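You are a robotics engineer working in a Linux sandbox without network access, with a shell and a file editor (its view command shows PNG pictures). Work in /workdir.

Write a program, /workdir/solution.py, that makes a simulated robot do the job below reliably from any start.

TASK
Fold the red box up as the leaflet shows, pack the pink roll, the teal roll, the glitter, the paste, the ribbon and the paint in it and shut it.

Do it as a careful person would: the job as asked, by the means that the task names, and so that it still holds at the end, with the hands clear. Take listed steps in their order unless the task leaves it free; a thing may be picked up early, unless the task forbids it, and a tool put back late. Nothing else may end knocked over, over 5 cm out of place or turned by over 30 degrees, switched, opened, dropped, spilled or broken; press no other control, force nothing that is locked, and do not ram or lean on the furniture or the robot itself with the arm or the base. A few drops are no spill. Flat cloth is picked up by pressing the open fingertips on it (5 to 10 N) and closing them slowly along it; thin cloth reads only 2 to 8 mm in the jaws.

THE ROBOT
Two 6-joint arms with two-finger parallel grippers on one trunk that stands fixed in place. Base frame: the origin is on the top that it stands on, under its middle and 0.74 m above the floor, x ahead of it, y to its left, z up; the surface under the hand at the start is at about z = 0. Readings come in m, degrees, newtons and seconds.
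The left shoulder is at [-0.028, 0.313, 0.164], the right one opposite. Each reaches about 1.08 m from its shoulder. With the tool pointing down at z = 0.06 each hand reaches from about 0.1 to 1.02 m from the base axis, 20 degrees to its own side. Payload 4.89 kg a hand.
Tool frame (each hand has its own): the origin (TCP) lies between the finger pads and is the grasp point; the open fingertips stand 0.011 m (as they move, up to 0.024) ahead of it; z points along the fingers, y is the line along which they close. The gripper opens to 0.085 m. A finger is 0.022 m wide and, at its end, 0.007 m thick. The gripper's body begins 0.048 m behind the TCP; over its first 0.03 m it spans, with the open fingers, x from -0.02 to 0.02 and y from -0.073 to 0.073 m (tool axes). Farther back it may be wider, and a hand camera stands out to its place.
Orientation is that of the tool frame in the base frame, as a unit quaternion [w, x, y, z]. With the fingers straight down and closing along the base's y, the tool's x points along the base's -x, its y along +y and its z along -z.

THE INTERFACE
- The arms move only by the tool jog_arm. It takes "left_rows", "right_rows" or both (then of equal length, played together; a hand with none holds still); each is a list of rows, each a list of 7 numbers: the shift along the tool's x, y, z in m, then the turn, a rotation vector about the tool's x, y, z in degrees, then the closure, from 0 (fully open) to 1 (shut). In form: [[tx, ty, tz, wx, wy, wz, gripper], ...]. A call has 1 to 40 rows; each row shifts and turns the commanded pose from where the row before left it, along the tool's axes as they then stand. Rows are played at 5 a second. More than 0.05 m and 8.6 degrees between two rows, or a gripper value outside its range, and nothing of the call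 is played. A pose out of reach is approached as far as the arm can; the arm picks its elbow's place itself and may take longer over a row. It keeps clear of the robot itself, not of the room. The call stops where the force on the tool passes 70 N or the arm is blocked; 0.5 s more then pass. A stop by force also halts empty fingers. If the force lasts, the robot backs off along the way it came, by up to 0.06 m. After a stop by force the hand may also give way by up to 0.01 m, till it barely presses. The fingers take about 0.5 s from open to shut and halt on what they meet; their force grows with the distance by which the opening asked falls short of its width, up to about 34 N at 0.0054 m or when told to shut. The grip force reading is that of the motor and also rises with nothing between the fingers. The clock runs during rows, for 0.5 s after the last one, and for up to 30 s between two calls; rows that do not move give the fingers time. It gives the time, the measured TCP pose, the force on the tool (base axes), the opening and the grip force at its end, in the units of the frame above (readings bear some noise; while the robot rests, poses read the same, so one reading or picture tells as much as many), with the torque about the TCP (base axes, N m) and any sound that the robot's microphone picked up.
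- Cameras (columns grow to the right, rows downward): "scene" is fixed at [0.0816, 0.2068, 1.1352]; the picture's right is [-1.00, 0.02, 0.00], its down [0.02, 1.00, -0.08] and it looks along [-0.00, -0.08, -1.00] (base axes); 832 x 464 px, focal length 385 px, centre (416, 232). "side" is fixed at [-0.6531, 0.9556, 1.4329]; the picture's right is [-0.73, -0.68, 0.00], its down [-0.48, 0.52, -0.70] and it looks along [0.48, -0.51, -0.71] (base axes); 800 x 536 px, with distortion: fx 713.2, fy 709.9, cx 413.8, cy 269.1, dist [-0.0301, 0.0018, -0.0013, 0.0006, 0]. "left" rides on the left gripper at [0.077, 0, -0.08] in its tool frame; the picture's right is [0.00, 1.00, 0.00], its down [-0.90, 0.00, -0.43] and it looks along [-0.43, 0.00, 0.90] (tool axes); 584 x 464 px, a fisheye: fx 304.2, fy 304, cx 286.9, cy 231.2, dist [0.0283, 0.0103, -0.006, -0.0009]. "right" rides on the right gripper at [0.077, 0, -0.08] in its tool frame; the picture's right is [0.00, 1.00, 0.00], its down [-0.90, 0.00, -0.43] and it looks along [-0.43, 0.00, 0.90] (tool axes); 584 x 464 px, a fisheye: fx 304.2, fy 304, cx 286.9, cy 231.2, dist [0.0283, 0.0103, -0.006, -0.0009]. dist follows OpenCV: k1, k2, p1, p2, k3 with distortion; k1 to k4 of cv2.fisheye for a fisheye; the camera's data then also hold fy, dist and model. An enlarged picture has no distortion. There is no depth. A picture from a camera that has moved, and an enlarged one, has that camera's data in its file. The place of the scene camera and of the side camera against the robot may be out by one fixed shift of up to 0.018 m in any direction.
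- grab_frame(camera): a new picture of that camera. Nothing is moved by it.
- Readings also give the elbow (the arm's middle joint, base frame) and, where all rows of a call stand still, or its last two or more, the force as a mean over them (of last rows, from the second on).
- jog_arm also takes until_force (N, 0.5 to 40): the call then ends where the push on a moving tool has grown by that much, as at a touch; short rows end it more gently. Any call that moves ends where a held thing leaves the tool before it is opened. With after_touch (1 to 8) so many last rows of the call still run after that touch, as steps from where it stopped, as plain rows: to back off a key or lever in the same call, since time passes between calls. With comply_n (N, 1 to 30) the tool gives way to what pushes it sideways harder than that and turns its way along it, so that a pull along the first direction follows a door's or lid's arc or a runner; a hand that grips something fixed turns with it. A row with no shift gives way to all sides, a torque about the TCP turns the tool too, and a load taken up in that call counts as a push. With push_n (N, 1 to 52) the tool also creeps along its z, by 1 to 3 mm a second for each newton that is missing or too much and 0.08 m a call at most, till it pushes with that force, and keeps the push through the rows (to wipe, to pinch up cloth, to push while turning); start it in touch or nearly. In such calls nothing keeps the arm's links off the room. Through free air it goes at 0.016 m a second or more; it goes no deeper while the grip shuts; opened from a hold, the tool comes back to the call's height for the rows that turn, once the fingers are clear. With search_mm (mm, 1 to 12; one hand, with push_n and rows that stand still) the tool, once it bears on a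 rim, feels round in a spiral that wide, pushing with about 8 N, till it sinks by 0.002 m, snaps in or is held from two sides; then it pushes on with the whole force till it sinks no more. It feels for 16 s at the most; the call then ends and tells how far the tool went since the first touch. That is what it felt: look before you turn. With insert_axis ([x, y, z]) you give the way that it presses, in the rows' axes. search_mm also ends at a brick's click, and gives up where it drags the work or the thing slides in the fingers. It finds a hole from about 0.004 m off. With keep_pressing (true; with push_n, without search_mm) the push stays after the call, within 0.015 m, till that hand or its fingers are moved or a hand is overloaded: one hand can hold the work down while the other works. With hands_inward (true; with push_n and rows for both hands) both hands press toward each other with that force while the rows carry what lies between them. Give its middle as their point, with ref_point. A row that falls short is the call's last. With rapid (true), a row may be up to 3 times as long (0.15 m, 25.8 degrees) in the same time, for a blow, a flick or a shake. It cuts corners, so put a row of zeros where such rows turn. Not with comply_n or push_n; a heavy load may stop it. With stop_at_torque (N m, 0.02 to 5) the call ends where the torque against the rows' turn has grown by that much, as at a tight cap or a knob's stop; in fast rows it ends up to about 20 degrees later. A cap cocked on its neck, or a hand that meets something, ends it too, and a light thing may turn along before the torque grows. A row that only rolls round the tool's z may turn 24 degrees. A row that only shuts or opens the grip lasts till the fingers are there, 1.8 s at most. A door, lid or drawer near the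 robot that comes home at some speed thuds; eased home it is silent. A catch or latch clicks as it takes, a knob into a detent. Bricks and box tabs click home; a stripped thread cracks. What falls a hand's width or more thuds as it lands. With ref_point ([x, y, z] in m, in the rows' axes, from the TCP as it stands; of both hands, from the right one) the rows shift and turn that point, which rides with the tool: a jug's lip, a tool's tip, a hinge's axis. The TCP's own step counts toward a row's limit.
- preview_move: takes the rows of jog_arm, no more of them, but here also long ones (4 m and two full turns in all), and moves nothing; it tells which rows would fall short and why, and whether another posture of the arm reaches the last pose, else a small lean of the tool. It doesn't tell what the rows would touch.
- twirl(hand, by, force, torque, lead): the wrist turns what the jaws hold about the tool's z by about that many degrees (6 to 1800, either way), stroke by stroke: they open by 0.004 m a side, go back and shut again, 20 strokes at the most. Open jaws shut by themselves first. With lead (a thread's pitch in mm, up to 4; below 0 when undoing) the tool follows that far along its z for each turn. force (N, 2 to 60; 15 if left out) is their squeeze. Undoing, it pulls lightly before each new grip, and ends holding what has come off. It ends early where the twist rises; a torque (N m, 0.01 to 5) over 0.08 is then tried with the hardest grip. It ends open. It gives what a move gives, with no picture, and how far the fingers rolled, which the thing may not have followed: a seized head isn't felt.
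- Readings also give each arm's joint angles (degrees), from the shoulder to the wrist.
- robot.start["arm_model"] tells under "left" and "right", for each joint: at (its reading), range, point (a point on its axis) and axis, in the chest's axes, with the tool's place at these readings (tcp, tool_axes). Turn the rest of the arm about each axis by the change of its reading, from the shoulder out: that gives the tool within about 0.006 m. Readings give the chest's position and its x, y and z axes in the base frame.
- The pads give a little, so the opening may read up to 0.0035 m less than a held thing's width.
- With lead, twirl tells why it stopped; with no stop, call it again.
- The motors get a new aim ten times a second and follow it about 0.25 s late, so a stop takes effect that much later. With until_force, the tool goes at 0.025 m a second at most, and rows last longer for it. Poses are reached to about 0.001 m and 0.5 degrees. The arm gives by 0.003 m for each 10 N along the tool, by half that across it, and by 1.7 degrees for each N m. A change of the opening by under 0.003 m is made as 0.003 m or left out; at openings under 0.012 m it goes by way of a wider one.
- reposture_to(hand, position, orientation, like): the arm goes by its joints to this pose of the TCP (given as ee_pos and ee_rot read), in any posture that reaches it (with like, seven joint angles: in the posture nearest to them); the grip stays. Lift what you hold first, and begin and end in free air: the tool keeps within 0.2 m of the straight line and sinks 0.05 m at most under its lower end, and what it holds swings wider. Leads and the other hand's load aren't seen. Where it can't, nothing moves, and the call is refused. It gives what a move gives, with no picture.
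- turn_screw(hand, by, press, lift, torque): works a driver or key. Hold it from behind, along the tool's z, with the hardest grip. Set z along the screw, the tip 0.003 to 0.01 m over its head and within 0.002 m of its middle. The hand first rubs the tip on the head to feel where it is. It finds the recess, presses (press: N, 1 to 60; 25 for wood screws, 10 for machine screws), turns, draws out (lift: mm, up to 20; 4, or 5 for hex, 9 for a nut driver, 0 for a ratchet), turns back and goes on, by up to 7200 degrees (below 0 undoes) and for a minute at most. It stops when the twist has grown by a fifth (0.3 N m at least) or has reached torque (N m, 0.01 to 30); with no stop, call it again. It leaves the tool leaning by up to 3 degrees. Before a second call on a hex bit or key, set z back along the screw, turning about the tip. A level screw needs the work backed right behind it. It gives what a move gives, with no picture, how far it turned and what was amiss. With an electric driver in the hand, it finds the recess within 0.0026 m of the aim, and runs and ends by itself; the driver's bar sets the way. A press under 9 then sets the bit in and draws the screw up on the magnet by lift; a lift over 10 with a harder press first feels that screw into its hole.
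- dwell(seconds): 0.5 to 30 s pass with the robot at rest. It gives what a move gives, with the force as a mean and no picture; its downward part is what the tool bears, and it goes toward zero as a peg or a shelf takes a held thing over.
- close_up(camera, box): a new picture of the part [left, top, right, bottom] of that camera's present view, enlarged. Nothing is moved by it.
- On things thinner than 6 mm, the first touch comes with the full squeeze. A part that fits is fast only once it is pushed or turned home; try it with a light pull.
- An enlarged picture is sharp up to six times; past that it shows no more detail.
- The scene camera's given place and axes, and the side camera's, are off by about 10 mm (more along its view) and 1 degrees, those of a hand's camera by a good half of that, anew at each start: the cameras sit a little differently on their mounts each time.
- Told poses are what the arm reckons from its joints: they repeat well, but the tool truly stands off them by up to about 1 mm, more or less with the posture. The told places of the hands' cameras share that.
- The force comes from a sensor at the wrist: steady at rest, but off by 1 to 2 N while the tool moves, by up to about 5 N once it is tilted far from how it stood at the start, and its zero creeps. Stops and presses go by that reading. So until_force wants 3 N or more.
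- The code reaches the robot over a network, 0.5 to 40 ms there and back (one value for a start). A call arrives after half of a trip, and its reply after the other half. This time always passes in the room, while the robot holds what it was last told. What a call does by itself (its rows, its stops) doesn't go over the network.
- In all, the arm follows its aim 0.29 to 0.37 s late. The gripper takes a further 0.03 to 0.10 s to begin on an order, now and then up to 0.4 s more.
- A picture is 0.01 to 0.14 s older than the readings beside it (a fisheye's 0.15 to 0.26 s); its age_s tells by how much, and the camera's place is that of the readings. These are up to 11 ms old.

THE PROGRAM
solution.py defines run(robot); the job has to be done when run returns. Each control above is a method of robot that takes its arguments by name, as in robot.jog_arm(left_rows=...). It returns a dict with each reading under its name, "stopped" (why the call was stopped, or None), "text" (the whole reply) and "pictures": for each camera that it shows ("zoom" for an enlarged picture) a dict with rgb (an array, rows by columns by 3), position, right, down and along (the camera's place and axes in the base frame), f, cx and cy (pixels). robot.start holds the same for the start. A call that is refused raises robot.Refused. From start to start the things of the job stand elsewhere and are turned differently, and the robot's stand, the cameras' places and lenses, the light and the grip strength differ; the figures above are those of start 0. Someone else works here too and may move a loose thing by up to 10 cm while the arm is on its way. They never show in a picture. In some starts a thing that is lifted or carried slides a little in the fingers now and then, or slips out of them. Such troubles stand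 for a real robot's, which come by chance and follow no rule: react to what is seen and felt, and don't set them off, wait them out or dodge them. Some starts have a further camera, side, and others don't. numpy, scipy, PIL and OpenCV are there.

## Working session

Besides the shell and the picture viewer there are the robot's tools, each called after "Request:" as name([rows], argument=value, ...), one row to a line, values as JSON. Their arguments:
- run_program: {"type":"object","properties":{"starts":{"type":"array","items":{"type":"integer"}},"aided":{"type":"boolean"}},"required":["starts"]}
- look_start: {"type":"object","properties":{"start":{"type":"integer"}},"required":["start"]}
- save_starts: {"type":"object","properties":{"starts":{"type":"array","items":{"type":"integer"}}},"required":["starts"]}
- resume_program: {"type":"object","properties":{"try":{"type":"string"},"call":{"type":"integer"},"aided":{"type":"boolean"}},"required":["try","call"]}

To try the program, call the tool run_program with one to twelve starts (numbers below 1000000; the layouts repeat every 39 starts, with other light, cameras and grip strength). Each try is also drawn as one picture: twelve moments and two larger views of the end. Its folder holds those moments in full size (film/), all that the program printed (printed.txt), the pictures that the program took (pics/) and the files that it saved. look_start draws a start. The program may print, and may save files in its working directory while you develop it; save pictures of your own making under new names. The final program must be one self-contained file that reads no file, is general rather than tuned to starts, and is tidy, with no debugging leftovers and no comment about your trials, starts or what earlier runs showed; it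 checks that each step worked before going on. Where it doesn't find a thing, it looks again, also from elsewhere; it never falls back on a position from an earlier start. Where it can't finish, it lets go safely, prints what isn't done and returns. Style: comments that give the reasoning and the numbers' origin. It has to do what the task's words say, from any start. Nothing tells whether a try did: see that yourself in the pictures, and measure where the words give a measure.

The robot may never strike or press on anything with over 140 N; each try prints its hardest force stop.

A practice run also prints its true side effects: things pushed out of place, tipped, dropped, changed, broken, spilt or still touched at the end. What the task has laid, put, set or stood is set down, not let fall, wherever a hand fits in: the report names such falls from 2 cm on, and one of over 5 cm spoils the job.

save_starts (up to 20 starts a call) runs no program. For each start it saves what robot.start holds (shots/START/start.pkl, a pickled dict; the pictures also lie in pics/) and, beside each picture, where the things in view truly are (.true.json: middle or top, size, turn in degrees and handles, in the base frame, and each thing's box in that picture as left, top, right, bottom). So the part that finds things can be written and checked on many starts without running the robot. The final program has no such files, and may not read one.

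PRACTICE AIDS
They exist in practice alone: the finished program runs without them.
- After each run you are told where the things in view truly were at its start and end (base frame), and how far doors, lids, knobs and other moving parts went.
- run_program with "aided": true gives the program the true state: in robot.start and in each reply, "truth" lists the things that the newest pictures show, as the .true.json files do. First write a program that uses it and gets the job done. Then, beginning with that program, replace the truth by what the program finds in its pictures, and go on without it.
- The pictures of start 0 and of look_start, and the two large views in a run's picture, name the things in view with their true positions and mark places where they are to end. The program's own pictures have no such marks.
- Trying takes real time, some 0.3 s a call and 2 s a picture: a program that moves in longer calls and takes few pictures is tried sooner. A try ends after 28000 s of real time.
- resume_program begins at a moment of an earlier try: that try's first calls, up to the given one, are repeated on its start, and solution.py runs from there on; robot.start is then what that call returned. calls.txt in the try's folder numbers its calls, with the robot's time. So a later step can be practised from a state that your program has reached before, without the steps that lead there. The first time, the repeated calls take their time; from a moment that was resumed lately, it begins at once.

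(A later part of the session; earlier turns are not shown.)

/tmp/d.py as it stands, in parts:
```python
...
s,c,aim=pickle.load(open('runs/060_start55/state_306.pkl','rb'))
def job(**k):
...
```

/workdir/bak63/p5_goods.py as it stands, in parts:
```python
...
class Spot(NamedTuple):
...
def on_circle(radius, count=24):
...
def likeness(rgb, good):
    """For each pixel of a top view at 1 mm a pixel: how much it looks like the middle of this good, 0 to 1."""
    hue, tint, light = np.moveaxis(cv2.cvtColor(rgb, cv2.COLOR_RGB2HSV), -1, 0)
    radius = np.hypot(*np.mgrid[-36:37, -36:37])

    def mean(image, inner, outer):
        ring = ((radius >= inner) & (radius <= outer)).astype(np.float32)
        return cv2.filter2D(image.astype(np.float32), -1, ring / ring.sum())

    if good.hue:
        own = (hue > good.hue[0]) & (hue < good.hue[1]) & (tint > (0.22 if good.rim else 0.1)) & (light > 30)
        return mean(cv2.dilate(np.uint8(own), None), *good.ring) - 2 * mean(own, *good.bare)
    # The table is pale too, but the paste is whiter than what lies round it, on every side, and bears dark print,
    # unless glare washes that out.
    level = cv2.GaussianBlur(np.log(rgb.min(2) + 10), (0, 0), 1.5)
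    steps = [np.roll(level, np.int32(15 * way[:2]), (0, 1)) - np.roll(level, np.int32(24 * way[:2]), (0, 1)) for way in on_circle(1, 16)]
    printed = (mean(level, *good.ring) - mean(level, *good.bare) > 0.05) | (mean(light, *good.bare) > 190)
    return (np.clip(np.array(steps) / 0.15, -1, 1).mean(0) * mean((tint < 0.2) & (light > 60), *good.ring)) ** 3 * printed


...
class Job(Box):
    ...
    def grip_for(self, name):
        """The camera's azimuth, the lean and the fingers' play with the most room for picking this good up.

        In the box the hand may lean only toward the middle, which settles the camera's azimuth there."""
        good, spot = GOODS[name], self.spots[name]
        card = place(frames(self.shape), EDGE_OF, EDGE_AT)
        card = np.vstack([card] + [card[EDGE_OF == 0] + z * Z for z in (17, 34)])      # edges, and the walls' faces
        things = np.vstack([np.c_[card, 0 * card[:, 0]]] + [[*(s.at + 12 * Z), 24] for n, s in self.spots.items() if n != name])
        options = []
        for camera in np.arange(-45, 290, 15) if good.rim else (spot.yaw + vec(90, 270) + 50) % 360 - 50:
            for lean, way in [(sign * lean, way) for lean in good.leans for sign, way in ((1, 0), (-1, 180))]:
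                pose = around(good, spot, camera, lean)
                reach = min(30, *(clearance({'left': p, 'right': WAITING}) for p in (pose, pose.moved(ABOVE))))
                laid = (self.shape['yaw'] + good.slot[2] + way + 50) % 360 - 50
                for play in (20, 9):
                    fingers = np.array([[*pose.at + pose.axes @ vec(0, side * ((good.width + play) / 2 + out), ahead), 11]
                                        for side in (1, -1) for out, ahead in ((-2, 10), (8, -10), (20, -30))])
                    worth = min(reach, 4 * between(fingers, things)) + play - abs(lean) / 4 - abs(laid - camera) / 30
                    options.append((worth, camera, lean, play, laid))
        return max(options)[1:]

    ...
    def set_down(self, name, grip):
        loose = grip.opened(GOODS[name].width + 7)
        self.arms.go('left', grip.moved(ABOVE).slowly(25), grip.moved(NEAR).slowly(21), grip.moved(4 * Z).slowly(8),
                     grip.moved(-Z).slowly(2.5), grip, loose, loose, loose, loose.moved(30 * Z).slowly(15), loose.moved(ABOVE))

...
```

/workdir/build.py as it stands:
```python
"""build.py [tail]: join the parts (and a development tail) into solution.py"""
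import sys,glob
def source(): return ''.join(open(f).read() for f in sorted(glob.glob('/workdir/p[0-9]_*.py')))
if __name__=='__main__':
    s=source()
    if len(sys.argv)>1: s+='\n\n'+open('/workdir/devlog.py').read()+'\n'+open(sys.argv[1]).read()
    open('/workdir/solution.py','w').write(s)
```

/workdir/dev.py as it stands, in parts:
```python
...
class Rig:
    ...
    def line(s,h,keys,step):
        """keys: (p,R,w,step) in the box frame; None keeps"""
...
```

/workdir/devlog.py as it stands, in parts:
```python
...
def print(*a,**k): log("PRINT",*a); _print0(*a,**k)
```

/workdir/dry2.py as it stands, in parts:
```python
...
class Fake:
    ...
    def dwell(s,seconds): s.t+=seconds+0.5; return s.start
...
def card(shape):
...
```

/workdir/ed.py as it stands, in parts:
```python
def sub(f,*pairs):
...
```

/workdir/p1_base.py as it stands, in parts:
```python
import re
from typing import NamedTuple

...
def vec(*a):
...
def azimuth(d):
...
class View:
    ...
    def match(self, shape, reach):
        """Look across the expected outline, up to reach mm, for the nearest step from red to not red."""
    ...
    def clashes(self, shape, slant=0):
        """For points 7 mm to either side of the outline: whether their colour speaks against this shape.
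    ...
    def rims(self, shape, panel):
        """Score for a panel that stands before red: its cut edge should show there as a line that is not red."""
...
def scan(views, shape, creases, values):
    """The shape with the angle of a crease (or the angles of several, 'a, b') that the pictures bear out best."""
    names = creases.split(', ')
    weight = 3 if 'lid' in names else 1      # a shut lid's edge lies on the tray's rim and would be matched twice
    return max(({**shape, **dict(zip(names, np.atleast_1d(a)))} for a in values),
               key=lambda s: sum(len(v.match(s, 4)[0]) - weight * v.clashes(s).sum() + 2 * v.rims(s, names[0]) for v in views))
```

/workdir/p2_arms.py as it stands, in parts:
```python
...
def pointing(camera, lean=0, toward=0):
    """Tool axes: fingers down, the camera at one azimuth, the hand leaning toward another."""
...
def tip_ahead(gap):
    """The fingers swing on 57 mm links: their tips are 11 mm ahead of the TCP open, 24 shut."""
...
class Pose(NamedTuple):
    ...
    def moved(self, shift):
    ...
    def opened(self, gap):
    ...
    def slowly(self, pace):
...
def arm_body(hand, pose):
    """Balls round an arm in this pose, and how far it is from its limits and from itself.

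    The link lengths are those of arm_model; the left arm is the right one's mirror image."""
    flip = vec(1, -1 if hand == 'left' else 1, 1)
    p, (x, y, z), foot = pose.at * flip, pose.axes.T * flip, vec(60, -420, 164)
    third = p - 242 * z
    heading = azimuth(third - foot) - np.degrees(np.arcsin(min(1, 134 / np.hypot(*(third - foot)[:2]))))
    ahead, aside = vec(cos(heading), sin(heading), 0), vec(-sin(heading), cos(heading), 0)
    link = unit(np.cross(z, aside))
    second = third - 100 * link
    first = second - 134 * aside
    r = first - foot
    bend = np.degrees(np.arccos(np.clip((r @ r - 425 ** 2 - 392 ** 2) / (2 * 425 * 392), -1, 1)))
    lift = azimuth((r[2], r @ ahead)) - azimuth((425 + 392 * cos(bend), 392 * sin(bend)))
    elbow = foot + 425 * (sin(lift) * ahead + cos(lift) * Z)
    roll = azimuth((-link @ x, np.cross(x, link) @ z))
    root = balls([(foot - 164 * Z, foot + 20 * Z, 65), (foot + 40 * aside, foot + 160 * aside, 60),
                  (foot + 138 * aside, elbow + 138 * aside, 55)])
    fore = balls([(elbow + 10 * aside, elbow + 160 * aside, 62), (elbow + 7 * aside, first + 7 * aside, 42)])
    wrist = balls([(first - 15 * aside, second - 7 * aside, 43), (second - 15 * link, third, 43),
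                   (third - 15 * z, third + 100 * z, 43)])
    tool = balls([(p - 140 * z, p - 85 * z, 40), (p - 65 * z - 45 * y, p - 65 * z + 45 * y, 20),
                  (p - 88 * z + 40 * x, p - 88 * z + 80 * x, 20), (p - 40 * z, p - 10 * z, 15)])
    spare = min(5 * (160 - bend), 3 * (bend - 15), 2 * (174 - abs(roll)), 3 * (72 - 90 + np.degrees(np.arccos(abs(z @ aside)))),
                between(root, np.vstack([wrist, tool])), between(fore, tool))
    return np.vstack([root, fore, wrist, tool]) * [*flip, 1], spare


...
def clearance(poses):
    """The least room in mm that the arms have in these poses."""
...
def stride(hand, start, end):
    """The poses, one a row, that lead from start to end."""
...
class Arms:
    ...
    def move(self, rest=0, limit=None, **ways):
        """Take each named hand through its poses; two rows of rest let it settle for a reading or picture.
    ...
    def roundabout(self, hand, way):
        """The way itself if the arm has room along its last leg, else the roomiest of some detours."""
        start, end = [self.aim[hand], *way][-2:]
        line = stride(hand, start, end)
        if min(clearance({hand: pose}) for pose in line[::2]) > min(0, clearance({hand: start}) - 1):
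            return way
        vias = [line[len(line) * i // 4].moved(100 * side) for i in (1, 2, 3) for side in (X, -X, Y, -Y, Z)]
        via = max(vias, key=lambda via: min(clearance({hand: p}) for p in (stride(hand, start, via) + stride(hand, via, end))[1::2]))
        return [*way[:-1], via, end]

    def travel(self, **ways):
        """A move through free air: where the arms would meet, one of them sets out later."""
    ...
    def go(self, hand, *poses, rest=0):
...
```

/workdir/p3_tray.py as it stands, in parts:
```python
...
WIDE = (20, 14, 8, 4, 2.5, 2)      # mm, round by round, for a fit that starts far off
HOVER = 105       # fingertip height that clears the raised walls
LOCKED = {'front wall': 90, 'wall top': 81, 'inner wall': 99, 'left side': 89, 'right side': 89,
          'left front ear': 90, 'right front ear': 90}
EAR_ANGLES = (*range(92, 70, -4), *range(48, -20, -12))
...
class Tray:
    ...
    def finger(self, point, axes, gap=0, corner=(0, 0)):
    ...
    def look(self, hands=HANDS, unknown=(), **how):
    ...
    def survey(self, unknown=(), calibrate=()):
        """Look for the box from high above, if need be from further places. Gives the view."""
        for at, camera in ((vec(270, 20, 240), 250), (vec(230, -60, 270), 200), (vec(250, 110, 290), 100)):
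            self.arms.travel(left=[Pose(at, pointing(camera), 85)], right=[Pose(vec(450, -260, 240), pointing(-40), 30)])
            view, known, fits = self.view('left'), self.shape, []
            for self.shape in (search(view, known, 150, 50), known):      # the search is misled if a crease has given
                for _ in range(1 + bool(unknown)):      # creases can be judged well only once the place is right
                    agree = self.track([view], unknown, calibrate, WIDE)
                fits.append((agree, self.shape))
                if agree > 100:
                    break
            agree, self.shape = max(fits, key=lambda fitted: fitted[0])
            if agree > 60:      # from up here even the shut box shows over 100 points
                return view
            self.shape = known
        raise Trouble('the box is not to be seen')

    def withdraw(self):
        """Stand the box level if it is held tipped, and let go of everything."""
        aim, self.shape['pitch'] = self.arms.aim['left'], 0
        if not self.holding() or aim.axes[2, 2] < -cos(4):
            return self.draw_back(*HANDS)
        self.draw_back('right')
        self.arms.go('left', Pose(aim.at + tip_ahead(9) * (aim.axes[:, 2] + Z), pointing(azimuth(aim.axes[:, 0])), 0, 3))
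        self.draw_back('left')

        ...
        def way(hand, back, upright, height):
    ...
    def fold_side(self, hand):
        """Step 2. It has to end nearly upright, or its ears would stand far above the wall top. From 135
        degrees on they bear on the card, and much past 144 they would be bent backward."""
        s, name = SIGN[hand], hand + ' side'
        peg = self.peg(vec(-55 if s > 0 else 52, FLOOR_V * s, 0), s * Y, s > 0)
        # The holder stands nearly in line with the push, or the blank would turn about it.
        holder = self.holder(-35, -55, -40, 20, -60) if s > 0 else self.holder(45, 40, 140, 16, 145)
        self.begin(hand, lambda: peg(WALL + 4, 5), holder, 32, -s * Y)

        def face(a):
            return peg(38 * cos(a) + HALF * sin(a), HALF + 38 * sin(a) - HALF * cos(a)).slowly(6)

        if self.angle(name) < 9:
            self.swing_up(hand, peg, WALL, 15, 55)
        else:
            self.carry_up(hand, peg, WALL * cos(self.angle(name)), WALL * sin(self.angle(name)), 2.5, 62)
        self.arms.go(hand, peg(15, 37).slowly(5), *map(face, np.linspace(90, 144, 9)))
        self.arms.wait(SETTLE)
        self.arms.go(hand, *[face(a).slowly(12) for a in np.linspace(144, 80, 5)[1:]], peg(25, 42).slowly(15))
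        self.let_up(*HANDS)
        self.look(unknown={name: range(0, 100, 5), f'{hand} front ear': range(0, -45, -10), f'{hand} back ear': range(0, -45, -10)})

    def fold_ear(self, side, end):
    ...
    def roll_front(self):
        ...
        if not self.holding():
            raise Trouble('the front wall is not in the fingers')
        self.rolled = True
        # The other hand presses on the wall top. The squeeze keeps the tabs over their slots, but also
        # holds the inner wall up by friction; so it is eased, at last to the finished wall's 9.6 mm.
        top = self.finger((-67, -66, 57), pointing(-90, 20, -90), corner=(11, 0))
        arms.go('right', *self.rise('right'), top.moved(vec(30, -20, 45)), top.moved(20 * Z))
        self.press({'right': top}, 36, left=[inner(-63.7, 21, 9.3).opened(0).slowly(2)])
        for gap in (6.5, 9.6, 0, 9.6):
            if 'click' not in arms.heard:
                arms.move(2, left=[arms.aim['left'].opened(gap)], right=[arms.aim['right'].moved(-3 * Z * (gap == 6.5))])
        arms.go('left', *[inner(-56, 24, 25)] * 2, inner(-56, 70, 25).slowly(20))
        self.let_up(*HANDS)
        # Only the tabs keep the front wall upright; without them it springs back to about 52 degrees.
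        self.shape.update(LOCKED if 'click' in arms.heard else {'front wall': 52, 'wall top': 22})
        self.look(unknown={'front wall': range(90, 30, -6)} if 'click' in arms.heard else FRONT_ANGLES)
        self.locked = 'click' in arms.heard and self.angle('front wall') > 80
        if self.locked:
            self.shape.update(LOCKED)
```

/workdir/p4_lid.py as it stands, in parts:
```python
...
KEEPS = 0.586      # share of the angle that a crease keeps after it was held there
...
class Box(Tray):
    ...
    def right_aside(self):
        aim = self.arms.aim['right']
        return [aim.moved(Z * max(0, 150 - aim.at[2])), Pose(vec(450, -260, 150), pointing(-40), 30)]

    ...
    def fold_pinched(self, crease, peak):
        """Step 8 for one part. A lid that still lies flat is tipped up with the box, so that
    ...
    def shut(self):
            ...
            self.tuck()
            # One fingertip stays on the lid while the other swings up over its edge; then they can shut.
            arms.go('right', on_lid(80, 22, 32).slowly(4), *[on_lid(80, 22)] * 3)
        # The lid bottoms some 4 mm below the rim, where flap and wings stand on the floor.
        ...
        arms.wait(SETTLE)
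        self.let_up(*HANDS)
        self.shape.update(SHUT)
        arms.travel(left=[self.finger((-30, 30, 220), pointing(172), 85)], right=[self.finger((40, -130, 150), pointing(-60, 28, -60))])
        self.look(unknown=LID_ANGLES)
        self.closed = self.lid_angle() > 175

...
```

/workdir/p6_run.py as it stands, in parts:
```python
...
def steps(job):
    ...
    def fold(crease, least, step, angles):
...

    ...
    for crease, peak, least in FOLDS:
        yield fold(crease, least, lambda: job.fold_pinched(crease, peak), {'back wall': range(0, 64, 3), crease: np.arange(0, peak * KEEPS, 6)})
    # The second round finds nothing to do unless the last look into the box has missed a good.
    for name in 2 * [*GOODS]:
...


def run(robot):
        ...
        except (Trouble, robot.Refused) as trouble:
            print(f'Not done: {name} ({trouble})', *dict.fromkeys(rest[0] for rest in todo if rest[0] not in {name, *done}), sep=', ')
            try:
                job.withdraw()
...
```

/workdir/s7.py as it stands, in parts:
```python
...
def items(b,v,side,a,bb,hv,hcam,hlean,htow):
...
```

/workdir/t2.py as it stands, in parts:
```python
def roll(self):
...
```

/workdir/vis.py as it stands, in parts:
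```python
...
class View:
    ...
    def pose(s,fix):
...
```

```bash
cd /workdir; python3 - <<'E'
from ed import sub
sub('p1_base.py',("import re\nfrom typing",'''"""Fold the red mailer box as the leaflet shows, pack the six goods in it and shut it.

The box is modelled as rigid panels joined by creases. The model's outline is fitted to the pictures of
the two hand cameras, which gives the box's place and each crease's angle; every move is planned from
that fit, and every step is checked by a new one, by the wrist force or by the fingers' opening.

Folded card springs back, so each crease is bent well past its angle and held there for a few seconds.
One hand folds while the other holds the box. All lengths are in mm, angles in degrees and forces in N.
"""
import re
from typing'''),
("""    return max(({**shape, **dict(zip(names, np.atleast_1d(a)))} for a in values),
               key=lambda s: sum(len(v.match(s, 4)[0]) - weight * v.clashes(s).sum() + 2 * v.rims(s, names[0]) for v in views))""",
"""
    def score(s):
        return sum(len(v.match(s, 4)[0]) - weight * v.clashes(s).sum() + 2 * v.rims(s, names[0]) for v in views)

    return max(({**shape, **dict(zip(names, np.atleast_1d(a)))} for a in values), key=score)"""))
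sub('p2_arms.py',("""    spare = min(5 * (160 - bend), 3 * (bend - 15), 2 * (174 - abs(roll)), 3 * (72 - 90 + np.degrees(np.arccos(abs(z @ aside)))),
""","""    # Degrees left at the elbow, at the last joint and before the wrist lines up count as 2 to 5 mm each.
    askew = np.degrees(np.arccos(abs(z @ aside)))
    spare = min(5 * (160 - bend), 3 * (bend - 15), 2 * (174 - abs(roll)), 3 * (askew - 18),
"""),
("""        line = stride(hand, start, end)
        if min(clearance({hand: pose}) for pose in line[::2]) > min(0, clearance({hand: start}) - 1):
            return way
""","""        line = stride(hand, start, end)

        def room(poses):
            return min(clearance({hand: pose}) for pose in poses)

        if room(line[::2]) > min(0, room([start]) - 1):
            return way
"""),
("via = max(vias, key=lambda via: min(clearance({hand: p}) for p in (stride(hand, start, via) + stride(hand, via, end))[1::2]))",
 "via = max(vias, key=lambda via: room((stride(hand, start, via) + stride(hand, via, end))[1::2]))"))
sub('p3_tray.py',("right=[Pose(vec(450, -260, 240), pointing(-40), 30)])","right=[PARKED.moved(90 * Z)])"),
("HOVER = 105       # fingertip height that clears the raised walls\n","HOVER = 105       # fingertip height that clears the raised walls\nPARKED = Pose(vec(450, -260, 150), pointing(-40), 30)      # the right hand, out of the way of box and goods\n"),
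("""        self.arms.go('left', Pose(aim.at + tip_ahead(9) * (aim.axes[:, 2] + Z), pointing(azimuth(aim.axes[:, 0])), 0, 3))
""","""        tips = aim.at + tip_ahead(9) * aim.axes[:, 2]
        self.arms.go('left', Pose(tips + tip_ahead(9) * Z, pointing(azimuth(aim.axes[:, 0])), 0, 3))
"""),
("""        self.look(unknown={name: range(0, 100, 5), f'{hand} front ear': range(0, -45, -10), f'{hand} back ear': range(0, -45, -10)})
""","""        ears = {f'{hand} {end} ear': range(0, -45, -10) for end in ('front', 'back')}
        self.look(unknown={name: range(0, 100, 5), **ears})
"""),
("""        for gap in (6.5, 9.6, 0, 9.6):
            if 'click' not in arms.heard:
                arms.move(2, left=[arms.aim['left'].opened(gap)], right=[arms.aim['right'].moved(-3 * Z * (gap == 6.5))])
""","""        for gap, deeper in ((6.5, 3), (9.6, 0), (0, 0), (9.6, 0)):
            if 'click' not in arms.heard:
                arms.move(2, left=[arms.aim['left'].opened(gap)], right=[arms.aim['right'].moved(-deeper * Z)])
"""))
sub('p4_lid.py',("Pose(vec(450, -260, 150), pointing(-40), 30)]","PARKED]"),
("""172), 85)], right=[self.finger((40, -130, 150)""","""172), 85)],
                    right=[self.finger((40, -130, 150)"""))
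sub('p5_goods.py',("""    steps = [np.roll(level, np.int32(15 * way[:2]), (0, 1)) - np.roll(level, np.int32(24 * way[:2]), (0, 1)) for way in on_circle(1, 16)]
""","""    inner, outer = (np.array([np.roll(level, np.int32(p[:2]), (0, 1)) for p in on_circle(r, 16)]) for r in (15, 24))
    pale = mean((tint < 0.2) & (light > 60), *good.ring)
"""),
("(np.clip(np.array(steps) / 0.15, -1, 1).mean(0) * mean((tint < 0.2) & (light > 60), *good.ring)) ** 3 * printed","(np.clip((inner - outer) / 0.15, -1, 1).mean(0) * pale) ** 3 * printed"),
("""        things = np.vstack([np.c_[card, 0 * card[:, 0]]] + [[*(s.at + 12 * Z), 24] for n, s in self.spots.items() if n != name])
""","""        others = [[*(s.at + 12 * Z), 24] for n, s in self.spots.items() if n != name]
        things = np.vstack([np.c_[card, 0 * card[:, 0]], *others])
"""),
("""                    fingers = np.array([[*pose.at + pose.axes @ vec(0, side * ((good.width + play) / 2 + out), ahead), 11]
""","""                    half = (good.width + play) / 2
                    fingers = np.array([[*pose.at + pose.axes @ vec(0, side * (half + out), ahead), 11]
"""),
("""grip.moved(-Z).slowly(2.5), grip, loose, loose, loose, loose.moved(30""","""grip.moved(-Z).slowly(2.5), grip, *[loose] * 3, loose.moved(30"""))
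sub('p6_run.py',("""        yield fold(crease, least, lambda: job.fold_pinched(crease, peak), {'back wall': range(0, 64, 3), crease: np.arange(0, peak * KEEPS, 6)})
""","""        angles = {'back wall': range(0, 64, 3), crease: np.arange(0, peak * KEEPS, 6)}
        yield fold(crease, least, lambda: job.fold_pinched(crease, peak), angles)
"""),
("""            print(f'Not done: {name} ({trouble})', *dict.fromkeys(rest[0] for rest in todo if rest[0] not in {name, *done}), sep=', ')
""","""            left = dict.fromkeys(later for later, *_ in todo if later not in {name, *done})
            print(f'Not done: {name} ({trouble})', *left, sep=', ')
"""))
E
awk 'length>120{print FILENAME":"FNR": "$0}' p?_*.py; python3 /tmp/d.py | head -8; tail -3 runs/061_start55/calls.txt; cat > t6.py <<'E'
def run(robot):
    for i in range(4):
        robot.dwell(seconds=30)
        r=robot.grab_frame(camera='left')
        print(r['time'],[(t['name'][8:],t['now']) for t in r['truth'] if 'now' in t and ('lid' in t['name'] or 'back wall' in t['name'])])
E
python3 build.py t6.py
```

```text
right wing
  fold_pinched   1016 rows 21 guard  21 {'shelf': 31, 'wallF': 70}
  fold_pinched   1027 rows 20 guard  17 {'shelf': 30, 'wallF': 142}
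  fold_pinched   1029 rows  9 guard  20 {'shelf': 31, 'wallF': 163}
left wing
  fold_pinched   1016 rows 22 guard  16 {'shelf': 27, 'wallF': 46}
flap
  fold_pinched   1031 rows  6 guard   2 {'shelf': 14, 'wallF': 213}
321 763.7 s jog_arm
322 763.8 s grab_frame
323 763.8 s grab_frame
```

Request:
resume_program(try="061_start55", call=323, aided=true)

```text
start 55: the program crashed; ended at 794 s after 2 calls; force stops 0; side effects: none; picture: runs/064_start55/film.png
truly, at the start (base frame, m): red box middle [0.154, 0.094, 0.002], turned -83.0 degrees; roll middle [0.071, -0.129, 0.017], turned -103.0 degrees; red box inside top [0.156, 0.094, 0.003], turned -83.0 degrees; roll middle [0.054, -0.203, 0.017], turned -103.0 degrees; glitter middle [0.141, -0.145, 0.018], turned -103.0 degrees; paste middle [0.124, -0.219, 0.018], turned -103.0 degrees; ribbon middle [0.211, -0.162, 0.017], turned -103.0 degrees; paint middle [0.194, -0.236, 0.017], turned -103.0 degrees; crimper leaflet middle [0.634, -0.15, 0.633], turned -90.0 degrees; red box right lid wing middle [0.357, 0.016, 0.002], turned to 0.0 degrees (shut 90.0, open 0.0); red box right back ear middle [0.263, -0.006, 0.002], turned to 0.0 degrees (shut 90.0, open 0.0); board of kit goods middle [0.132, -0.182, 0.004], turned -103.0 degrees; red box lid middle [0.342, 0.116, 0.002], turned to 0.0 degrees (shut 90.0, open 0.0); red box lid flap middle [0.429, 0.126, 0.002], turned to 0.0 degrees (shut 90.0, open 0.0); red box back wall middle [0.25, 0.105, 0.002], turned to -0.0 degrees (shut 90.0, open 0.0); red box right side middle [0.167, -0.018, 0.002], turned to -0.0 degrees (shut 90.0, open 0.0)
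truly, at the end (base frame, m): red box middle [0.264, 0.059, 0.002], turned -98.0 degrees; roll middle [0.273, 0.114, 0.012], turned 159.0 degrees; red box inside top [0.265, 0.059, 0.003], turned -98.0 degrees; roll middle [0.256, 0.006, 0.012], turned -52.0 degrees; glitter middle [0.234, 0.095, 0.013], turned -96.0 degrees; paste middle [0.227, 0.038, 0.013], turned -96.0 degrees; ribbon middle [0.311, 0.087, 0.012], turned -95.0 degrees; paint middle [0.309, 0.026, 0.012], turned -100.0 degrees; red box right lid wing middle [0.256, -0.023, 0.031], turned to 88.6 degrees (shut 90.0, open 0.0); red box right side middle [0.251, -0.026, 0.027], turned to 90.9 degrees (shut 90.0, open 0.0); red box right back ear middle [0.323, -0.008, 0.027], turned to 89.5 degrees (shut 90.0, open 0.0); red box wall top middle [0.196, 0.069, 0.053], turned to 79.8 degrees (shut 90.0, open 0.0); red box lid middle [0.271, 0.058, 0.05], turned to 94.5 degrees (shut 90.0, open 0.0); red box back wall middle [0.335, 0.049, 0.027], turned to 87.6 degrees (shut 90.0, open 0.0); red box inner wall middle [0.199, 0.068, 0.029], turned to 100.5 degrees (shut 90.0, open 0.0); red box lid flap middle [0.203, 0.068, 0.026], turned to 83.7 degrees (shut 90.0, open 0.0)
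truly, parts that move: red box right lid wing turns from 90 (shut) to 0 (open) degrees: 0 at the start, 0 to 89.1 on the way, 88.6 at the end; red box right back ear turns from 90 (shut) to 0 (open) degrees: 0 at the start, 0 to 89.5 on the way, 89.5 at the end; red box lid turns from 90 (shut) to 0 (open) degrees: 0 at the start, 0 to 94.6 on the way, 94.5 at the end; red box lid flap turns from 90 (shut) to 0 (open) degrees: 0 at the start, 0 to 93.5 on the way, 83.7 at the end; red box back wall turns from 90 (shut) to 0 (open) degrees: -0 at the start, -0 to 87.6 on the way, 87.6 at the end; red box right side turns from 90 (shut) to 0 (open) degrees: -0 at the start, -0 to 90.9 on the way, 90.9 at the end; red box wall top turns from 90 (shut) to 0 (open) degrees: 74.5 at the start, 74.5 to 79.8 on the way, 79.8 at the end; red box inner wall turns from 90 (shut) to 0 (open) degrees: 104.4 at the start, 100.5 to 104.4 on the way, 100.5 at the end
Traceback (most recent call last):
  File "solution.py", line 1484, in run
    print(r['time'],[(t['name'][8:],t['now']) for t in r['truth'] if 'now' in t and ('lid' in t['name'] or 'back wall' in t['name'])])
          ~^^^^^^^^
KeyError: 'time'
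```

```bash
cd /workdir; python3 build.py; python3 -c "import solution"; grep -c "truth\|open(\|pickle" solution.py; wc -l solution.py
```

```text
0
1398 solution.py
```

Request:
run_program(starts=[70,71,72,73,74,75,76,77,78,79,80,81])

```text
start 70: the program ran to its end; ended at 525 s after 244 calls; force stops 0; side effects: none; picture: runs/065_start70/film.png
truly, at the start (base frame, m): red box middle [0.153, 0.089, 0.002], turned -99.0 degrees; roll middle [0.068, -0.13, 0.017], turned -95.0 degrees; red box inside top [0.154, 0.089, 0.003], turned -99.0 degrees; roll middle [0.061, -0.206, 0.017], turned -95.0 degrees; glitter middle [0.14, -0.136, 0.018], turned -95.0 degrees; paste middle [0.133, -0.212, 0.018], turned -95.0 degrees; ribbon middle [0.211, -0.142, 0.017], turned -95.0 degrees; paint middle [0.205, -0.218, 0.017], turned -95.0 degrees; red box right lid wing middle [0.327, -0.04, 0.002], turned to 0.0 degrees (shut 90.0, open 0.0); red box lid flap middle [0.426, 0.047, 0.002], turned to 0.0 degrees (shut 90.0, open 0.0); red box lid middle [0.34, 0.06, 0.002], turned to 0.0 degrees (shut 90.0, open 0.0); red box right back ear middle [0.231, -0.036, 0.002], turned to 0.0 degrees (shut 90.0, open 0.0); red box back wall middle [0.249, 0.074, 0.002], turned to -0.0 degrees (shut 90.0, open 0.0); red box left lid wing middle [0.358, 0.16, 0.002], turned to 0.0 degrees (shut 90.0, open 0.0)
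truly, at the end (base frame, m): red box middle [0.262, 0.064, 0.002], turned -98.0 degrees; roll middle [0.272, 0.119, 0.012], turned -148.0 degrees; red box inside top [0.263, 0.064, 0.003], turned -98.0 degrees; roll middle [0.255, 0.007, 0.012], turned -43.0 degrees; glitter middle [0.23, 0.096, 0.013], turned -88.0 degrees; paste middle [0.223, 0.04, 0.013], turned -88.0 degrees; ribbon middle [0.31, 0.092, 0.012], turned -89.0 degrees; paint middle [0.302, 0.031, 0.012], turned -98.0 degrees; red box right lid wing middle [0.254, -0.018, 0.031], turned to 88.1 degrees (shut 90.0, open 0.0); red box right side middle [0.249, -0.022, 0.027], turned to 89.6 degrees (shut 90.0, open 0.0); red box right back ear middle [0.321, -0.003, 0.027], turned to 89.5 degrees (shut 90.0, open 0.0); red box wall top middle [0.194, 0.074, 0.053], turned to 85.5 degrees (shut 90.0, open 0.0); red box lid middle [0.269, 0.063, 0.05], turned to 94.3 degrees (shut 90.0, open 0.0); red box right front ear middle [0.186, 0.017, 0.027], turned to 89.6 degrees (shut 90.0, open 0.0); red box back wall middle [0.334, 0.054, 0.027], turned to 87.6 degrees (shut 90.0, open 0.0); red box inner wall middle [0.198, 0.073, 0.028], turned to 93.7 degrees (shut 90.0, open 0.0)
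truly, parts that move: red box right lid wing turns from 90 (shut) to 0 (open) degrees: 0 at the start, 0 to 152.8 on the way, 88.1 at the end; red box lid flap turns from 90 (shut) to 0 (open) degrees: 0 at the start, -27.4 to 101.5 on the way, 85.5 at the end; red box lid turns from 90 (shut) to 0 (open) degrees: 0 at the start, -0.3 to 94.3 on the way, 94.3 at the end; red box right back ear turns from 90 (shut) to 0 (open) degrees: 0 at the start, -12.4 to 153.8 on the way, 89.5 at the end; red box back wall turns from 90 (shut) to 0 (open) degrees: -0 at the start, -0 to 87.6 on the way, 87.6 at the end; red box left lid wing turns from 90 (shut) to 0 (open) degrees: 0 at the start, 0 to 152.6 on the way, 88.3 at the end; red box right side turns from 90 (shut) to 0 (open) degrees: -0 at the start, -0 to 140.6 on the way, 89.6 at the end; red box left back ear turns from 90 (shut) to 0 (open) degrees: 0 at the start, -0.6 to 150.1 on the way, 84.8 at the end
The box is folded, packed and shut.

start 71: the program ran to its end; ended at 544 s after 253 calls; force stops 0; side effects: none; picture: runs/065_start71/film.png
truly, at the start (base frame, m): red box middle [0.152, 0.092, 0.002], turned -98.0 degrees; roll middle [0.067, -0.162, 0.017], turned -79.0 degrees; red box inside top [0.154, 0.092, 0.003], turned -98.0 degrees; roll middle [0.081, -0.237, 0.017], turned -79.0 degrees; glitter middle [0.138, -0.148, 0.018], turned -79.0 degrees; paste middle [0.152, -0.223, 0.018], turned -79.0 degrees; ribbon middle [0.208, -0.135, 0.017], turned -79.0 degrees; paint middle [0.223, -0.209, 0.017], turned -79.0 degrees; red box right lid wing middle [0.329, -0.034, 0.002], turned to 0.0 degrees (shut 90.0, open 0.0); red box lid flap middle [0.426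, 0.055, 0.002], turned to 0.0 degrees (shut 90.0, open 0.0); red box lid middle [0.34, 0.067, 0.002], turned to 0.0 degrees (shut 90.0, open 0.0); red box right back ear middle [0.233, -0.032, 0.002], turned to 0.0 degrees (shut 90.0, open 0.0); red box back wall middle [0.248, 0.079, 0.002], turned to -0.0 degrees (shut 90.0, open 0.0); red box left lid wing middle [0.356, 0.167, 0.002], turned to 0.0 degrees (shut 90.0, open 0.0); crimper leaflet middle [0.634, -0.15, 0.633], turned -90.0 degrees; red box right side middle [0.137, -0.019, 0.002], turned to -0.0 degrees (shut 90.0, open 0.0)
truly, at the end (base frame, m): red box middle [0.263, 0.061, 0.002], turned -98.0 degrees; roll middle [0.273, 0.116, 0.012], turned -132.0 degrees; red box inside top [0.265, 0.061, 0.003], turned -98.0 degrees; roll middle [0.257, 0.005, 0.012], turned -71.0 degrees; glitter middle [0.232, 0.095, 0.013], turned -72.0 degrees; paste middle [0.225, 0.039, 0.013], turned -72.0 degrees; ribbon middle [0.309, 0.091, 0.012], turned -73.0 degrees; paint middle [0.306, 0.029, 0.012], turned -98.0 degrees; red box right lid wing middle [0.256, -0.022, 0.031], turned to 88.0 degrees (shut 90.0, open 0.0); red box right side middle [0.251, -0.025, 0.027], turned to 89.7 degrees (shut 90.0, open 0.0); red box right back ear middle [0.322, -0.006, 0.027], turned to 89.7 degrees (shut 90.0, open 0.0); red box wall top middle [0.195, 0.071, 0.053], turned to 82.4 degrees (shut 90.0, open 0.0); red box lid middle [0.27, 0.06, 0.05], turned to 94.6 degrees (shut 90.0, open 0.0); red box right front ear middle [0.187, 0.014, 0.027], turned to 89.6 degrees (shut 90.0, open 0.0); red box back wall middle [0.335, 0.05, 0.027], turned to 87.7 degrees (shut 90.0, open 0.0); red box inner wall middle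 [0.199, 0.07, 0.028], turned to 97.9 degrees (shut 90.0, open 0.0)
truly, parts that move: red box right lid wing turns from 90 (shut) to 0 (open) degrees: 0 at the start, 0 to 151.7 on the way, 88 at the end; red box lid flap turns from 90 (shut) to 0 (open) degrees: 0 at the start, -26 to 99 on the way, 83.8 at the end; red box lid turns from 90 (shut) to 0 (open) degrees: 0 at the start, -2.8 to 94.6 on the way, 94.6 at the end; red box right back ear turns from 90 (shut) to 0 (open) degrees: 0 at the start, -13.3 to 156.1 on the way, 89.7 at the end; red box back wall turns from 90 (shut) to 0 (open) degrees: -0 at the start, -0 to 87.7 on the way, 87.7 at the end; red box left lid wing turns from 90 (shut) to 0 (open) degrees: 0 at the start, -0.4 to 150.9 on the way, 87.4 at the end; red box right side turns from 90 (shut) to 0 (open) degrees: -0 at the start, -0 to 141 on the way, 89.7 at the end; red box left back ear turns from 90 (shut) to 0 (open) degrees: 0 at the start, -0.5 to 154.6 on the way, 87.4 at the end
The box is folded, packed and shut.

start 72: the program ran to its end; ended at 543 s after 256 calls; force stops 0; side effects: none; picture: runs/065_start72/film.png
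truly, at the start (base frame, m): red box middle [0.175, 0.058, 0.002], turned -93.0 degrees; roll middle [0.047, -0.147, 0.017], turned -89.0 degrees; red box inside top [0.177, 0.058, 0.003], turned -93.0 degrees; roll middle [0.049, -0.223, 0.017], turned -89.0 degrees; glitter middle [0.119, -0.146, 0.018], turned -89.0 degrees; paste middle [0.121, -0.222, 0.018], turned -89.0 degrees; ribbon middle [0.191, -0.144, 0.017], turned -89.0 degrees; paint middle [0.193, -0.22, 0.017], turned -89.0 degrees; crimper leaflet middle [0.634, -0.15, 0.633], turned -90.0 degrees; red box right lid wing middle [0.363, -0.051, 0.002], turned to 0.0 degrees (shut 90.0, open 0.0); red box lid middle [0.364, 0.05, 0.002], turned to 0.0 degrees (shut 90.0, open 0.0); red box lid flap middle [0.451, 0.046, 0.002], turned to 0.0 degrees (shut 90.0, open 0.0); red box right back ear middle [0.267, -0.058, 0.002], turned to 0.0 degrees (shut 90.0, open 0.0); red box back wall middle [0.272, 0.054, 0.002], turned to -0.0 degrees (shut 90.0, open 0.0); red box left lid wing middle [0.371, 0.151, 0.002], turned to 0.0 degrees (shut 90.0, open 0.0); red box left back ear middle [0.276, 0.166, 0.002], turned to 0.0 degrees (shut 90.0, open 0.0)
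truly, at the end (base frame, m): red box middle [0.263, 0.063, 0.002], turned -98.0 degrees; roll middle [0.272, 0.119, 0.012], turned -126.0 degrees; red box inside top [0.264, 0.063, 0.003], turned -98.0 degrees; roll middle [0.257, 0.009, 0.012], turned -52.0 degrees; glitter middle [0.231, 0.098, 0.013], turned -82.0 degrees; paste middle [0.224, 0.042, 0.013], turned -82.0 degrees; ribbon middle [0.31, 0.094, 0.012], turned -82.0 degrees; paint middle [0.303, 0.033, 0.012], turned -97.0 degrees; red box right lid wing middle [0.256, -0.02, 0.03], turned to 88.0 degrees (shut 90.0, open 0.0); red box right side middle [0.251, -0.023, 0.027], turned to 89.7 degrees (shut 90.0, open 0.0); red box right back ear middle [0.323, -0.004, 0.027], turned to 89.5 degrees (shut 90.0, open 0.0); red box wall top middle [0.195, 0.072, 0.053], turned to 85.7 degrees (shut 90.0, open 0.0); red box lid middle [0.27, 0.062, 0.05], turned to 94.7 degrees (shut 90.0, open 0.0); red box right front ear middle [0.187, 0.015, 0.027], turned to 89.6 degrees (shut 90.0, open 0.0); red box back wall middle [0.335, 0.053, 0.027], turned to 87.7 degrees (shut 90.0, open 0.0); red box inner wall middle [0.199, 0.072, 0.028], turned to 93.7 degrees (shut 90.0, open 0.0)
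truly, parts that move: red box right lid wing turns from 90 (shut) to 0 (open) degrees: 0 at the start, 0 to 152.5 on the way, 88 at the end; red box lid turns from 90 (shut) to 0 (open) degrees: 0 at the start, -0.4 to 94.8 on the way, 94.7 at the end; red box lid flap turns from 90 (shut) to 0 (open) degrees: 0 at the start, -26.8 to 100.8 on the way, 84.8 at the end; red box right back ear turns from 90 (shut) to 0 (open) degrees: 0 at the start, -17 to 152.9 on the way, 89.5 at the end; red box back wall turns from 90 (shut) to 0 (open) degrees: -0 at the start, -0 to 87.7 on the way, 87.7 at the end; red box left lid wing turns from 90 (shut) to 0 (open) degrees: 0 at the start, 0 to 151.9 on the way, 87.9 at the end; red box left back ear turns from 90 (shut) to 0 (open) degrees: 0 at the start, -0.5 to 154.8 on the way, 87.9 at the end; red box right side turns from 90 (shut) to 0 (open) degrees: -0 at the start, -0 to 142.4 on the way, 89.7 at the end
The box is folded, packed and shut.

start 73: the program ran to its end; ended at 526 s after 246 calls; force stops 0; side effects: none; picture: runs/065_start73/film.png
truly, at the start (base frame, m): red box middle [0.16, 0.068, 0.002], turned -87.0 degrees; roll middle [0.063, -0.134, 0.017], turned -90.0 degrees; red box inside top [0.161, 0.068, 0.003], turned -87.0 degrees; roll middle [0.062, -0.21, 0.017], turned -90.0 degrees; glitter middle [0.135, -0.134, 0.018], turned -90.0 degrees; paste middle [0.134, -0.21, 0.018], turned -90.0 degrees; ribbon middle [0.207, -0.134, 0.017], turned -90.0 degrees; paint middle [0.206, -0.21, 0.017], turned -90.0 degrees; red box right lid wing middle [0.357, -0.023, 0.002], turned to 0.0 degrees (shut 90.0, open 0.0); red box right back ear middle [0.262,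 -0.039, 0.002], turned to 0.0 degrees (shut 90.0, open 0.0); red box lid middle [0.349, 0.077, 0.002], turned to 0.0 degrees (shut 90.0, open 0.0); red box lid flap middle [0.436, 0.082, 0.002], turned to 0.0 degrees (shut 90.0, open 0.0); red box back wall middle [0.257, 0.073, 0.002], turned to -0.0 degrees (shut 90.0, open 0.0); red box right side middle [0.165, -0.044, 0.002], turned to -0.0 degrees (shut 90.0, open 0.0); crimper leaflet middle [0.634, -0.15, 0.633], turned -90.0 degrees; red box left lid wing middle [0.346, 0.179, 0.002], turned to 0.0 degrees (shut 90.0, open 0.0)
truly, at the end (base frame, m): red box middle [0.262, 0.062, 0.002], turned -98.0 degrees; roll middle [0.273, 0.117, 0.012], turned -128.0 degrees; red box inside top [0.264, 0.062, 0.003], turned -98.0 degrees; roll middle [0.257, 0.003, 0.012], turned -53.0 degrees; glitter middle [0.231, 0.094, 0.013], turned -83.0 degrees; paste middle [0.223, 0.038, 0.013], turned -83.0 degrees; ribbon middle [0.308, 0.089, 0.012], turned -83.0 degrees; paint middle [0.302, 0.029, 0.012], turned 83.0 degrees; red box right lid wing middle [0.255, -0.021, 0.031], turned to 87.9 degrees (shut 90.0, open 0.0); red box right side middle [0.25, -0.024, 0.027], turned to 89.6 degrees (shut 90.0, open 0.0); red box right back ear middle [0.322, -0.005, 0.027], turned to 89.6 degrees (shut 90.0, open 0.0); red box wall top middle [0.194, 0.071, 0.053], turned to 82.9 degrees (shut 90.0, open 0.0); red box lid middle [0.269, 0.061, 0.05], turned to 94.2 degrees (shut 90.0, open 0.0); red box right front ear middle [0.187, 0.015, 0.027], turned to 89.6 degrees (shut 90.0, open 0.0); red box back wall middle [0.334, 0.052, 0.027], turned to 87.6 degrees (shut 90.0, open 0.0); red box inner wall middle [0.198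, 0.071, 0.028], turned to 97.4 degrees (shut 90.0, open 0.0)
truly, parts that move: red box right lid wing turns from 90 (shut) to 0 (open) degrees: 0 at the start, 0 to 151.5 on the way, 87.9 at the end; red box right back ear turns from 90 (shut) to 0 (open) degrees: 0 at the start, -13.6 to 152.7 on the way, 89.6 at the end; red box lid turns from 90 (shut) to 0 (open) degrees: 0 at the start, -0.5 to 94.2 on the way, 94.2 at the end; red box lid flap turns from 90 (shut) to 0 (open) degrees: 0 at the start, -26.5 to 99.3 on the way, 84.3 at the end; red box back wall turns from 90 (shut) to 0 (open) degrees: -0 at the start, -0 to 87.6 on the way, 87.6 at the end; red box right side turns from 90 (shut) to 0 (open) degrees: -0 at the start, -0 to 141.2 on the way, 89.6 at the end; red box left lid wing turns from 90 (shut) to 0 (open) degrees: 0 at the start, 0 to 152.4 on the way, 88.1 at the end; red box left back ear turns from 90 (shut) to 0 (open) degrees: 0 at the start, -0.3 to 154.4 on the way, 87.3 at the end
The box is folded, packed and shut.

start 74: the program ran to its end; ended at 536 s after 249 calls; force stops 0; side effects: none; picture: runs/065_start74/film.png
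truly, at the start (base frame, m): red box middle [0.16, 0.096, 0.002], turned -93.0 degrees; roll middle [0.047, -0.147, 0.017], turned -88.0 degrees; red box inside top [0.162, 0.096, 0.003], turned -93.0 degrees; roll middle [0.049, -0.223, 0.017], turned -88.0 degrees; glitter middle [0.119, -0.145, 0.018], turned -88.0 degrees; paste middle [0.121, -0.221, 0.018], turned -88.0 degrees; ribbon middle [0.191, -0.142, 0.017], turned -88.0 degrees; paint middle [0.193, -0.218, 0.017], turned -88.0 degrees; red box right lid wing middle [0.347, -0.015, 0.002], turned to 0.0 degrees (shut 90.0, open 0.0); red box lid flap middle [0.436, 0.082, 0.002], turned to 0.0 degrees (shut 90.0, open 0.0); red box lid middle [0.349, 0.086, 0.002], turned to 0.0 degrees (shut 90.0, open 0.0); red box right back ear middle [0.251, -0.021, 0.002], turned to 0.0 degrees (shut 90.0, open 0.0); red box back wall middle [0.257, 0.091, 0.002], turned to -0.0 degrees (shut 90.0, open 0.0); red box left lid wing middle [0.358, 0.187, 0.002], turned to 0.0 degrees (shut 90.0, open 0.0); red box right side middle [0.154, -0.016, 0.002], turned to -0.0 degrees (shut 90.0, open 0.0); red box left back ear middle [0.263, 0.203, 0.002], turned to 0.0 degrees (shut 90.0, open 0.0)
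truly, at the end (base frame, m): red box middle [0.264, 0.06, 0.002], turned -97.0 degrees; roll middle [0.273, 0.118, 0.012], turned 162.0 degrees; red box inside top [0.266, 0.059, 0.003], turned -97.0 degrees; roll middle [0.257, 0.004, 0.012], turned -52.0 degrees; glitter middle [0.232, 0.095, 0.013], turned -95.0 degrees; paste middle [0.227, 0.038, 0.013], turned -95.0 degrees; ribbon middle [0.311, 0.09, 0.012], turned -95.0 degrees; red box right lid wing middle [0.258, -0.023, 0.03], turned to 88.0 degrees (shut 90.0, open 0.0); red box right side middle [0.253, -0.026, 0.027], turned to 89.7 degrees (shut 90.0, open 0.0); red box right back ear middle [0.325, -0.007, 0.027], turned to 89.5 degrees (shut 90.0, open 0.0); red box wall top middle [0.196, 0.068, 0.053], turned to 84.3 degrees (shut 90.0, open 0.0); red box lid middle [0.271, 0.059, 0.05], turned to 94.7 degrees (shut 90.0, open 0.0); red box right front ear middle [0.189, 0.011, 0.027], turned to 89.6 degrees (shut 90.0, open 0.0); red box back wall middle [0.336, 0.05, 0.027], turned to 87.7 degrees (shut 90.0, open 0.0); red box inner wall middle [0.2, 0.068, 0.028], turned to 95.4 degrees (shut 90.0, open 0.0); red box left front ear middle [0.203, 0.125, 0.027], turned to 89.6 degrees (shut 90.0, open 0.0)
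truly, parts that move: red box right lid wing turns from 90 (shut) to 0 (open) degrees: 0 at the start, -0.1 to 152.1 on the way, 88 at the end; red box lid flap turns from 90 (shut) to 0 (open) degrees: 0 at the start, -26.5 to 99.5 on the way, 84.5 at the end; red box lid turns from 90 (shut) to 0 (open) degrees: 0 at the start, -1.2 to 94.7 on the way, 94.7 at the end; red box right back ear turns from 90 (shut) to 0 (open) degrees: 0 at the start, -12.6 to 153.7 on the way, 89.5 at the end; red box back wall turns from 90 (shut) to 0 (open) degrees: -0 at the start, -0 to 87.7 on the way, 87.7 at the end; red box left lid wing turns from 90 (shut) to 0 (open) degrees: 0 at the start, 0 to 151.3 on the way, 87.8 at the end; red box right side turns from 90 (shut) to 0 (open) degrees: -0 at the start, -0 to 140.7 on the way, 89.7 at the end; red box left back ear turns from 90 (shut) to 0 (open) degrees: 0 at the start, -0.3 to 154.7 on the way, 87.8 at the end
The box is folded, packed and shut.

start 75: the program ran to its end; ended at 532 s after 246 calls; force stops 0; side effects: none; picture: runs/065_start75/film.png
truly, at the start (base frame, m): red box middle [0.183, 0.075, 0.002], turned -88.0 degrees; roll middle [0.062, -0.14, 0.017], turned -98.0 degrees; red box inside top [0.185, 0.075, 0.003], turned -88.0 degrees; roll middle [0.052, -0.215, 0.017], turned -98.0 degrees; glitter middle [0.133, -0.149, 0.018], turned -98.0 degrees; paste middle [0.123, -0.224, 0.018], turned -98.0 degrees; ribbon middle [0.204, -0.159, 0.017], turned -98.0 degrees; paint middle [0.194, -0.234, 0.017], turned -98.0 degrees; crimper leaflet middle [0.634, -0.15, 0.633], turned -90.0 degrees; red box right lid wing middle [0.38, -0.018, 0.002], turned to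 0.0 degrees (shut 90.0, open 0.0); red box right back ear middle [0.285, -0.032, 0.002], turned to 0.0 degrees (shut 90.0, open 0.0); board of kit goods middle [0.128, -0.187, 0.004], turned -98.0 degrees; red box lid middle [0.372, 0.083, 0.002], turned to 0.0 degrees (shut 90.0, open 0.0); red box lid flap middle [0.46, 0.087, 0.002], turned to 0.0 degrees (shut 90.0, open 0.0); red box back wall middle [0.28, 0.079, 0.002], turned to -0.0 degrees (shut 90.0, open 0.0); red box right side middle [0.188, -0.037, 0.002], turned to -0.0 degrees (shut 90.0, open 0.0)
truly, at the end (base frame, m): red box middle [0.262, 0.06, 0.002], turned -98.0 degrees; roll middle [0.274, 0.116, 0.012], turned -121.0 degrees; red box inside top [0.264, 0.06, 0.003], turned -98.0 degrees; roll middle [0.256, 0.001, 0.012], turned -46.0 degrees; glitter middle [0.231, 0.093, 0.013], turned -91.0 degrees; paste middle [0.224, 0.036, 0.013], turned -91.0 degrees; ribbon middle [0.309, 0.087, 0.012], turned -90.0 degrees; paint middle [0.303, 0.026, 0.012], turned -98.0 degrees; red box right lid wing middle [0.255, -0.022, 0.031], turned to 87.9 degrees (shut 90.0, open 0.0); red box right side middle [0.249, -0.025, 0.027], turned to 89.6 degrees (shut 90.0, open 0.0); red box right back ear middle [0.321, -0.007, 0.027], turned to 89.7 degrees (shut 90.0, open 0.0); red box wall top middle [0.194, 0.07, 0.053], turned to 81.6 degrees (shut 90.0, open 0.0); red box lid middle [0.269, 0.059, 0.05], turned to 94.4 degrees (shut 90.0, open 0.0); red box right front ear middle [0.186, 0.014, 0.027], turned to 89.6 degrees (shut 90.0, open 0.0); red box back wall middle [0.334, 0.05, 0.027], turned to 87.6 degrees (shut 90.0, open 0.0); red box inner wall middle [0.198, 0.07, 0.028], turned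 to 98.2 degrees (shut 90.0, open 0.0)
truly, parts that move: red box right lid wing turns from 90 (shut) to 0 (open) degrees: 0 at the start, 0 to 150.7 on the way, 87.9 at the end; red box right back ear turns from 90 (shut) to 0 (open) degrees: 0 at the start, -8 to 153.8 on the way, 89.7 at the end; red box lid turns from 90 (shut) to 0 (open) degrees: 0 at the start, -3.6 to 94.4 on the way, 94.4 at the end; red box lid flap turns from 90 (shut) to 0 (open) degrees: 0 at the start, -25.1 to 98.9 on the way, 84.6 at the end; red box back wall turns from 90 (shut) to 0 (open) degrees: -0 at the start, -0 to 87.6 on the way, 87.6 at the end; red box right side turns from 90 (shut) to 0 (open) degrees: -0 at the start, -0 to 138.5 on the way, 89.6 at the end; red box left back ear turns from 90 (shut) to 0 (open) degrees: 0 at the start, -0.5 to 153.3 on the way, 87 at the end; red box right front ear turns from 90 (shut) to 0 (open) degrees: -0 at the start, -8 to 142.2 on the way, 89.6 at the end
The box is folded, packed and shut.

start 76: the program ran to its end; ended at 529 s after 249 calls; force stops 0; side effects: none; picture: runs/065_start76/film.png
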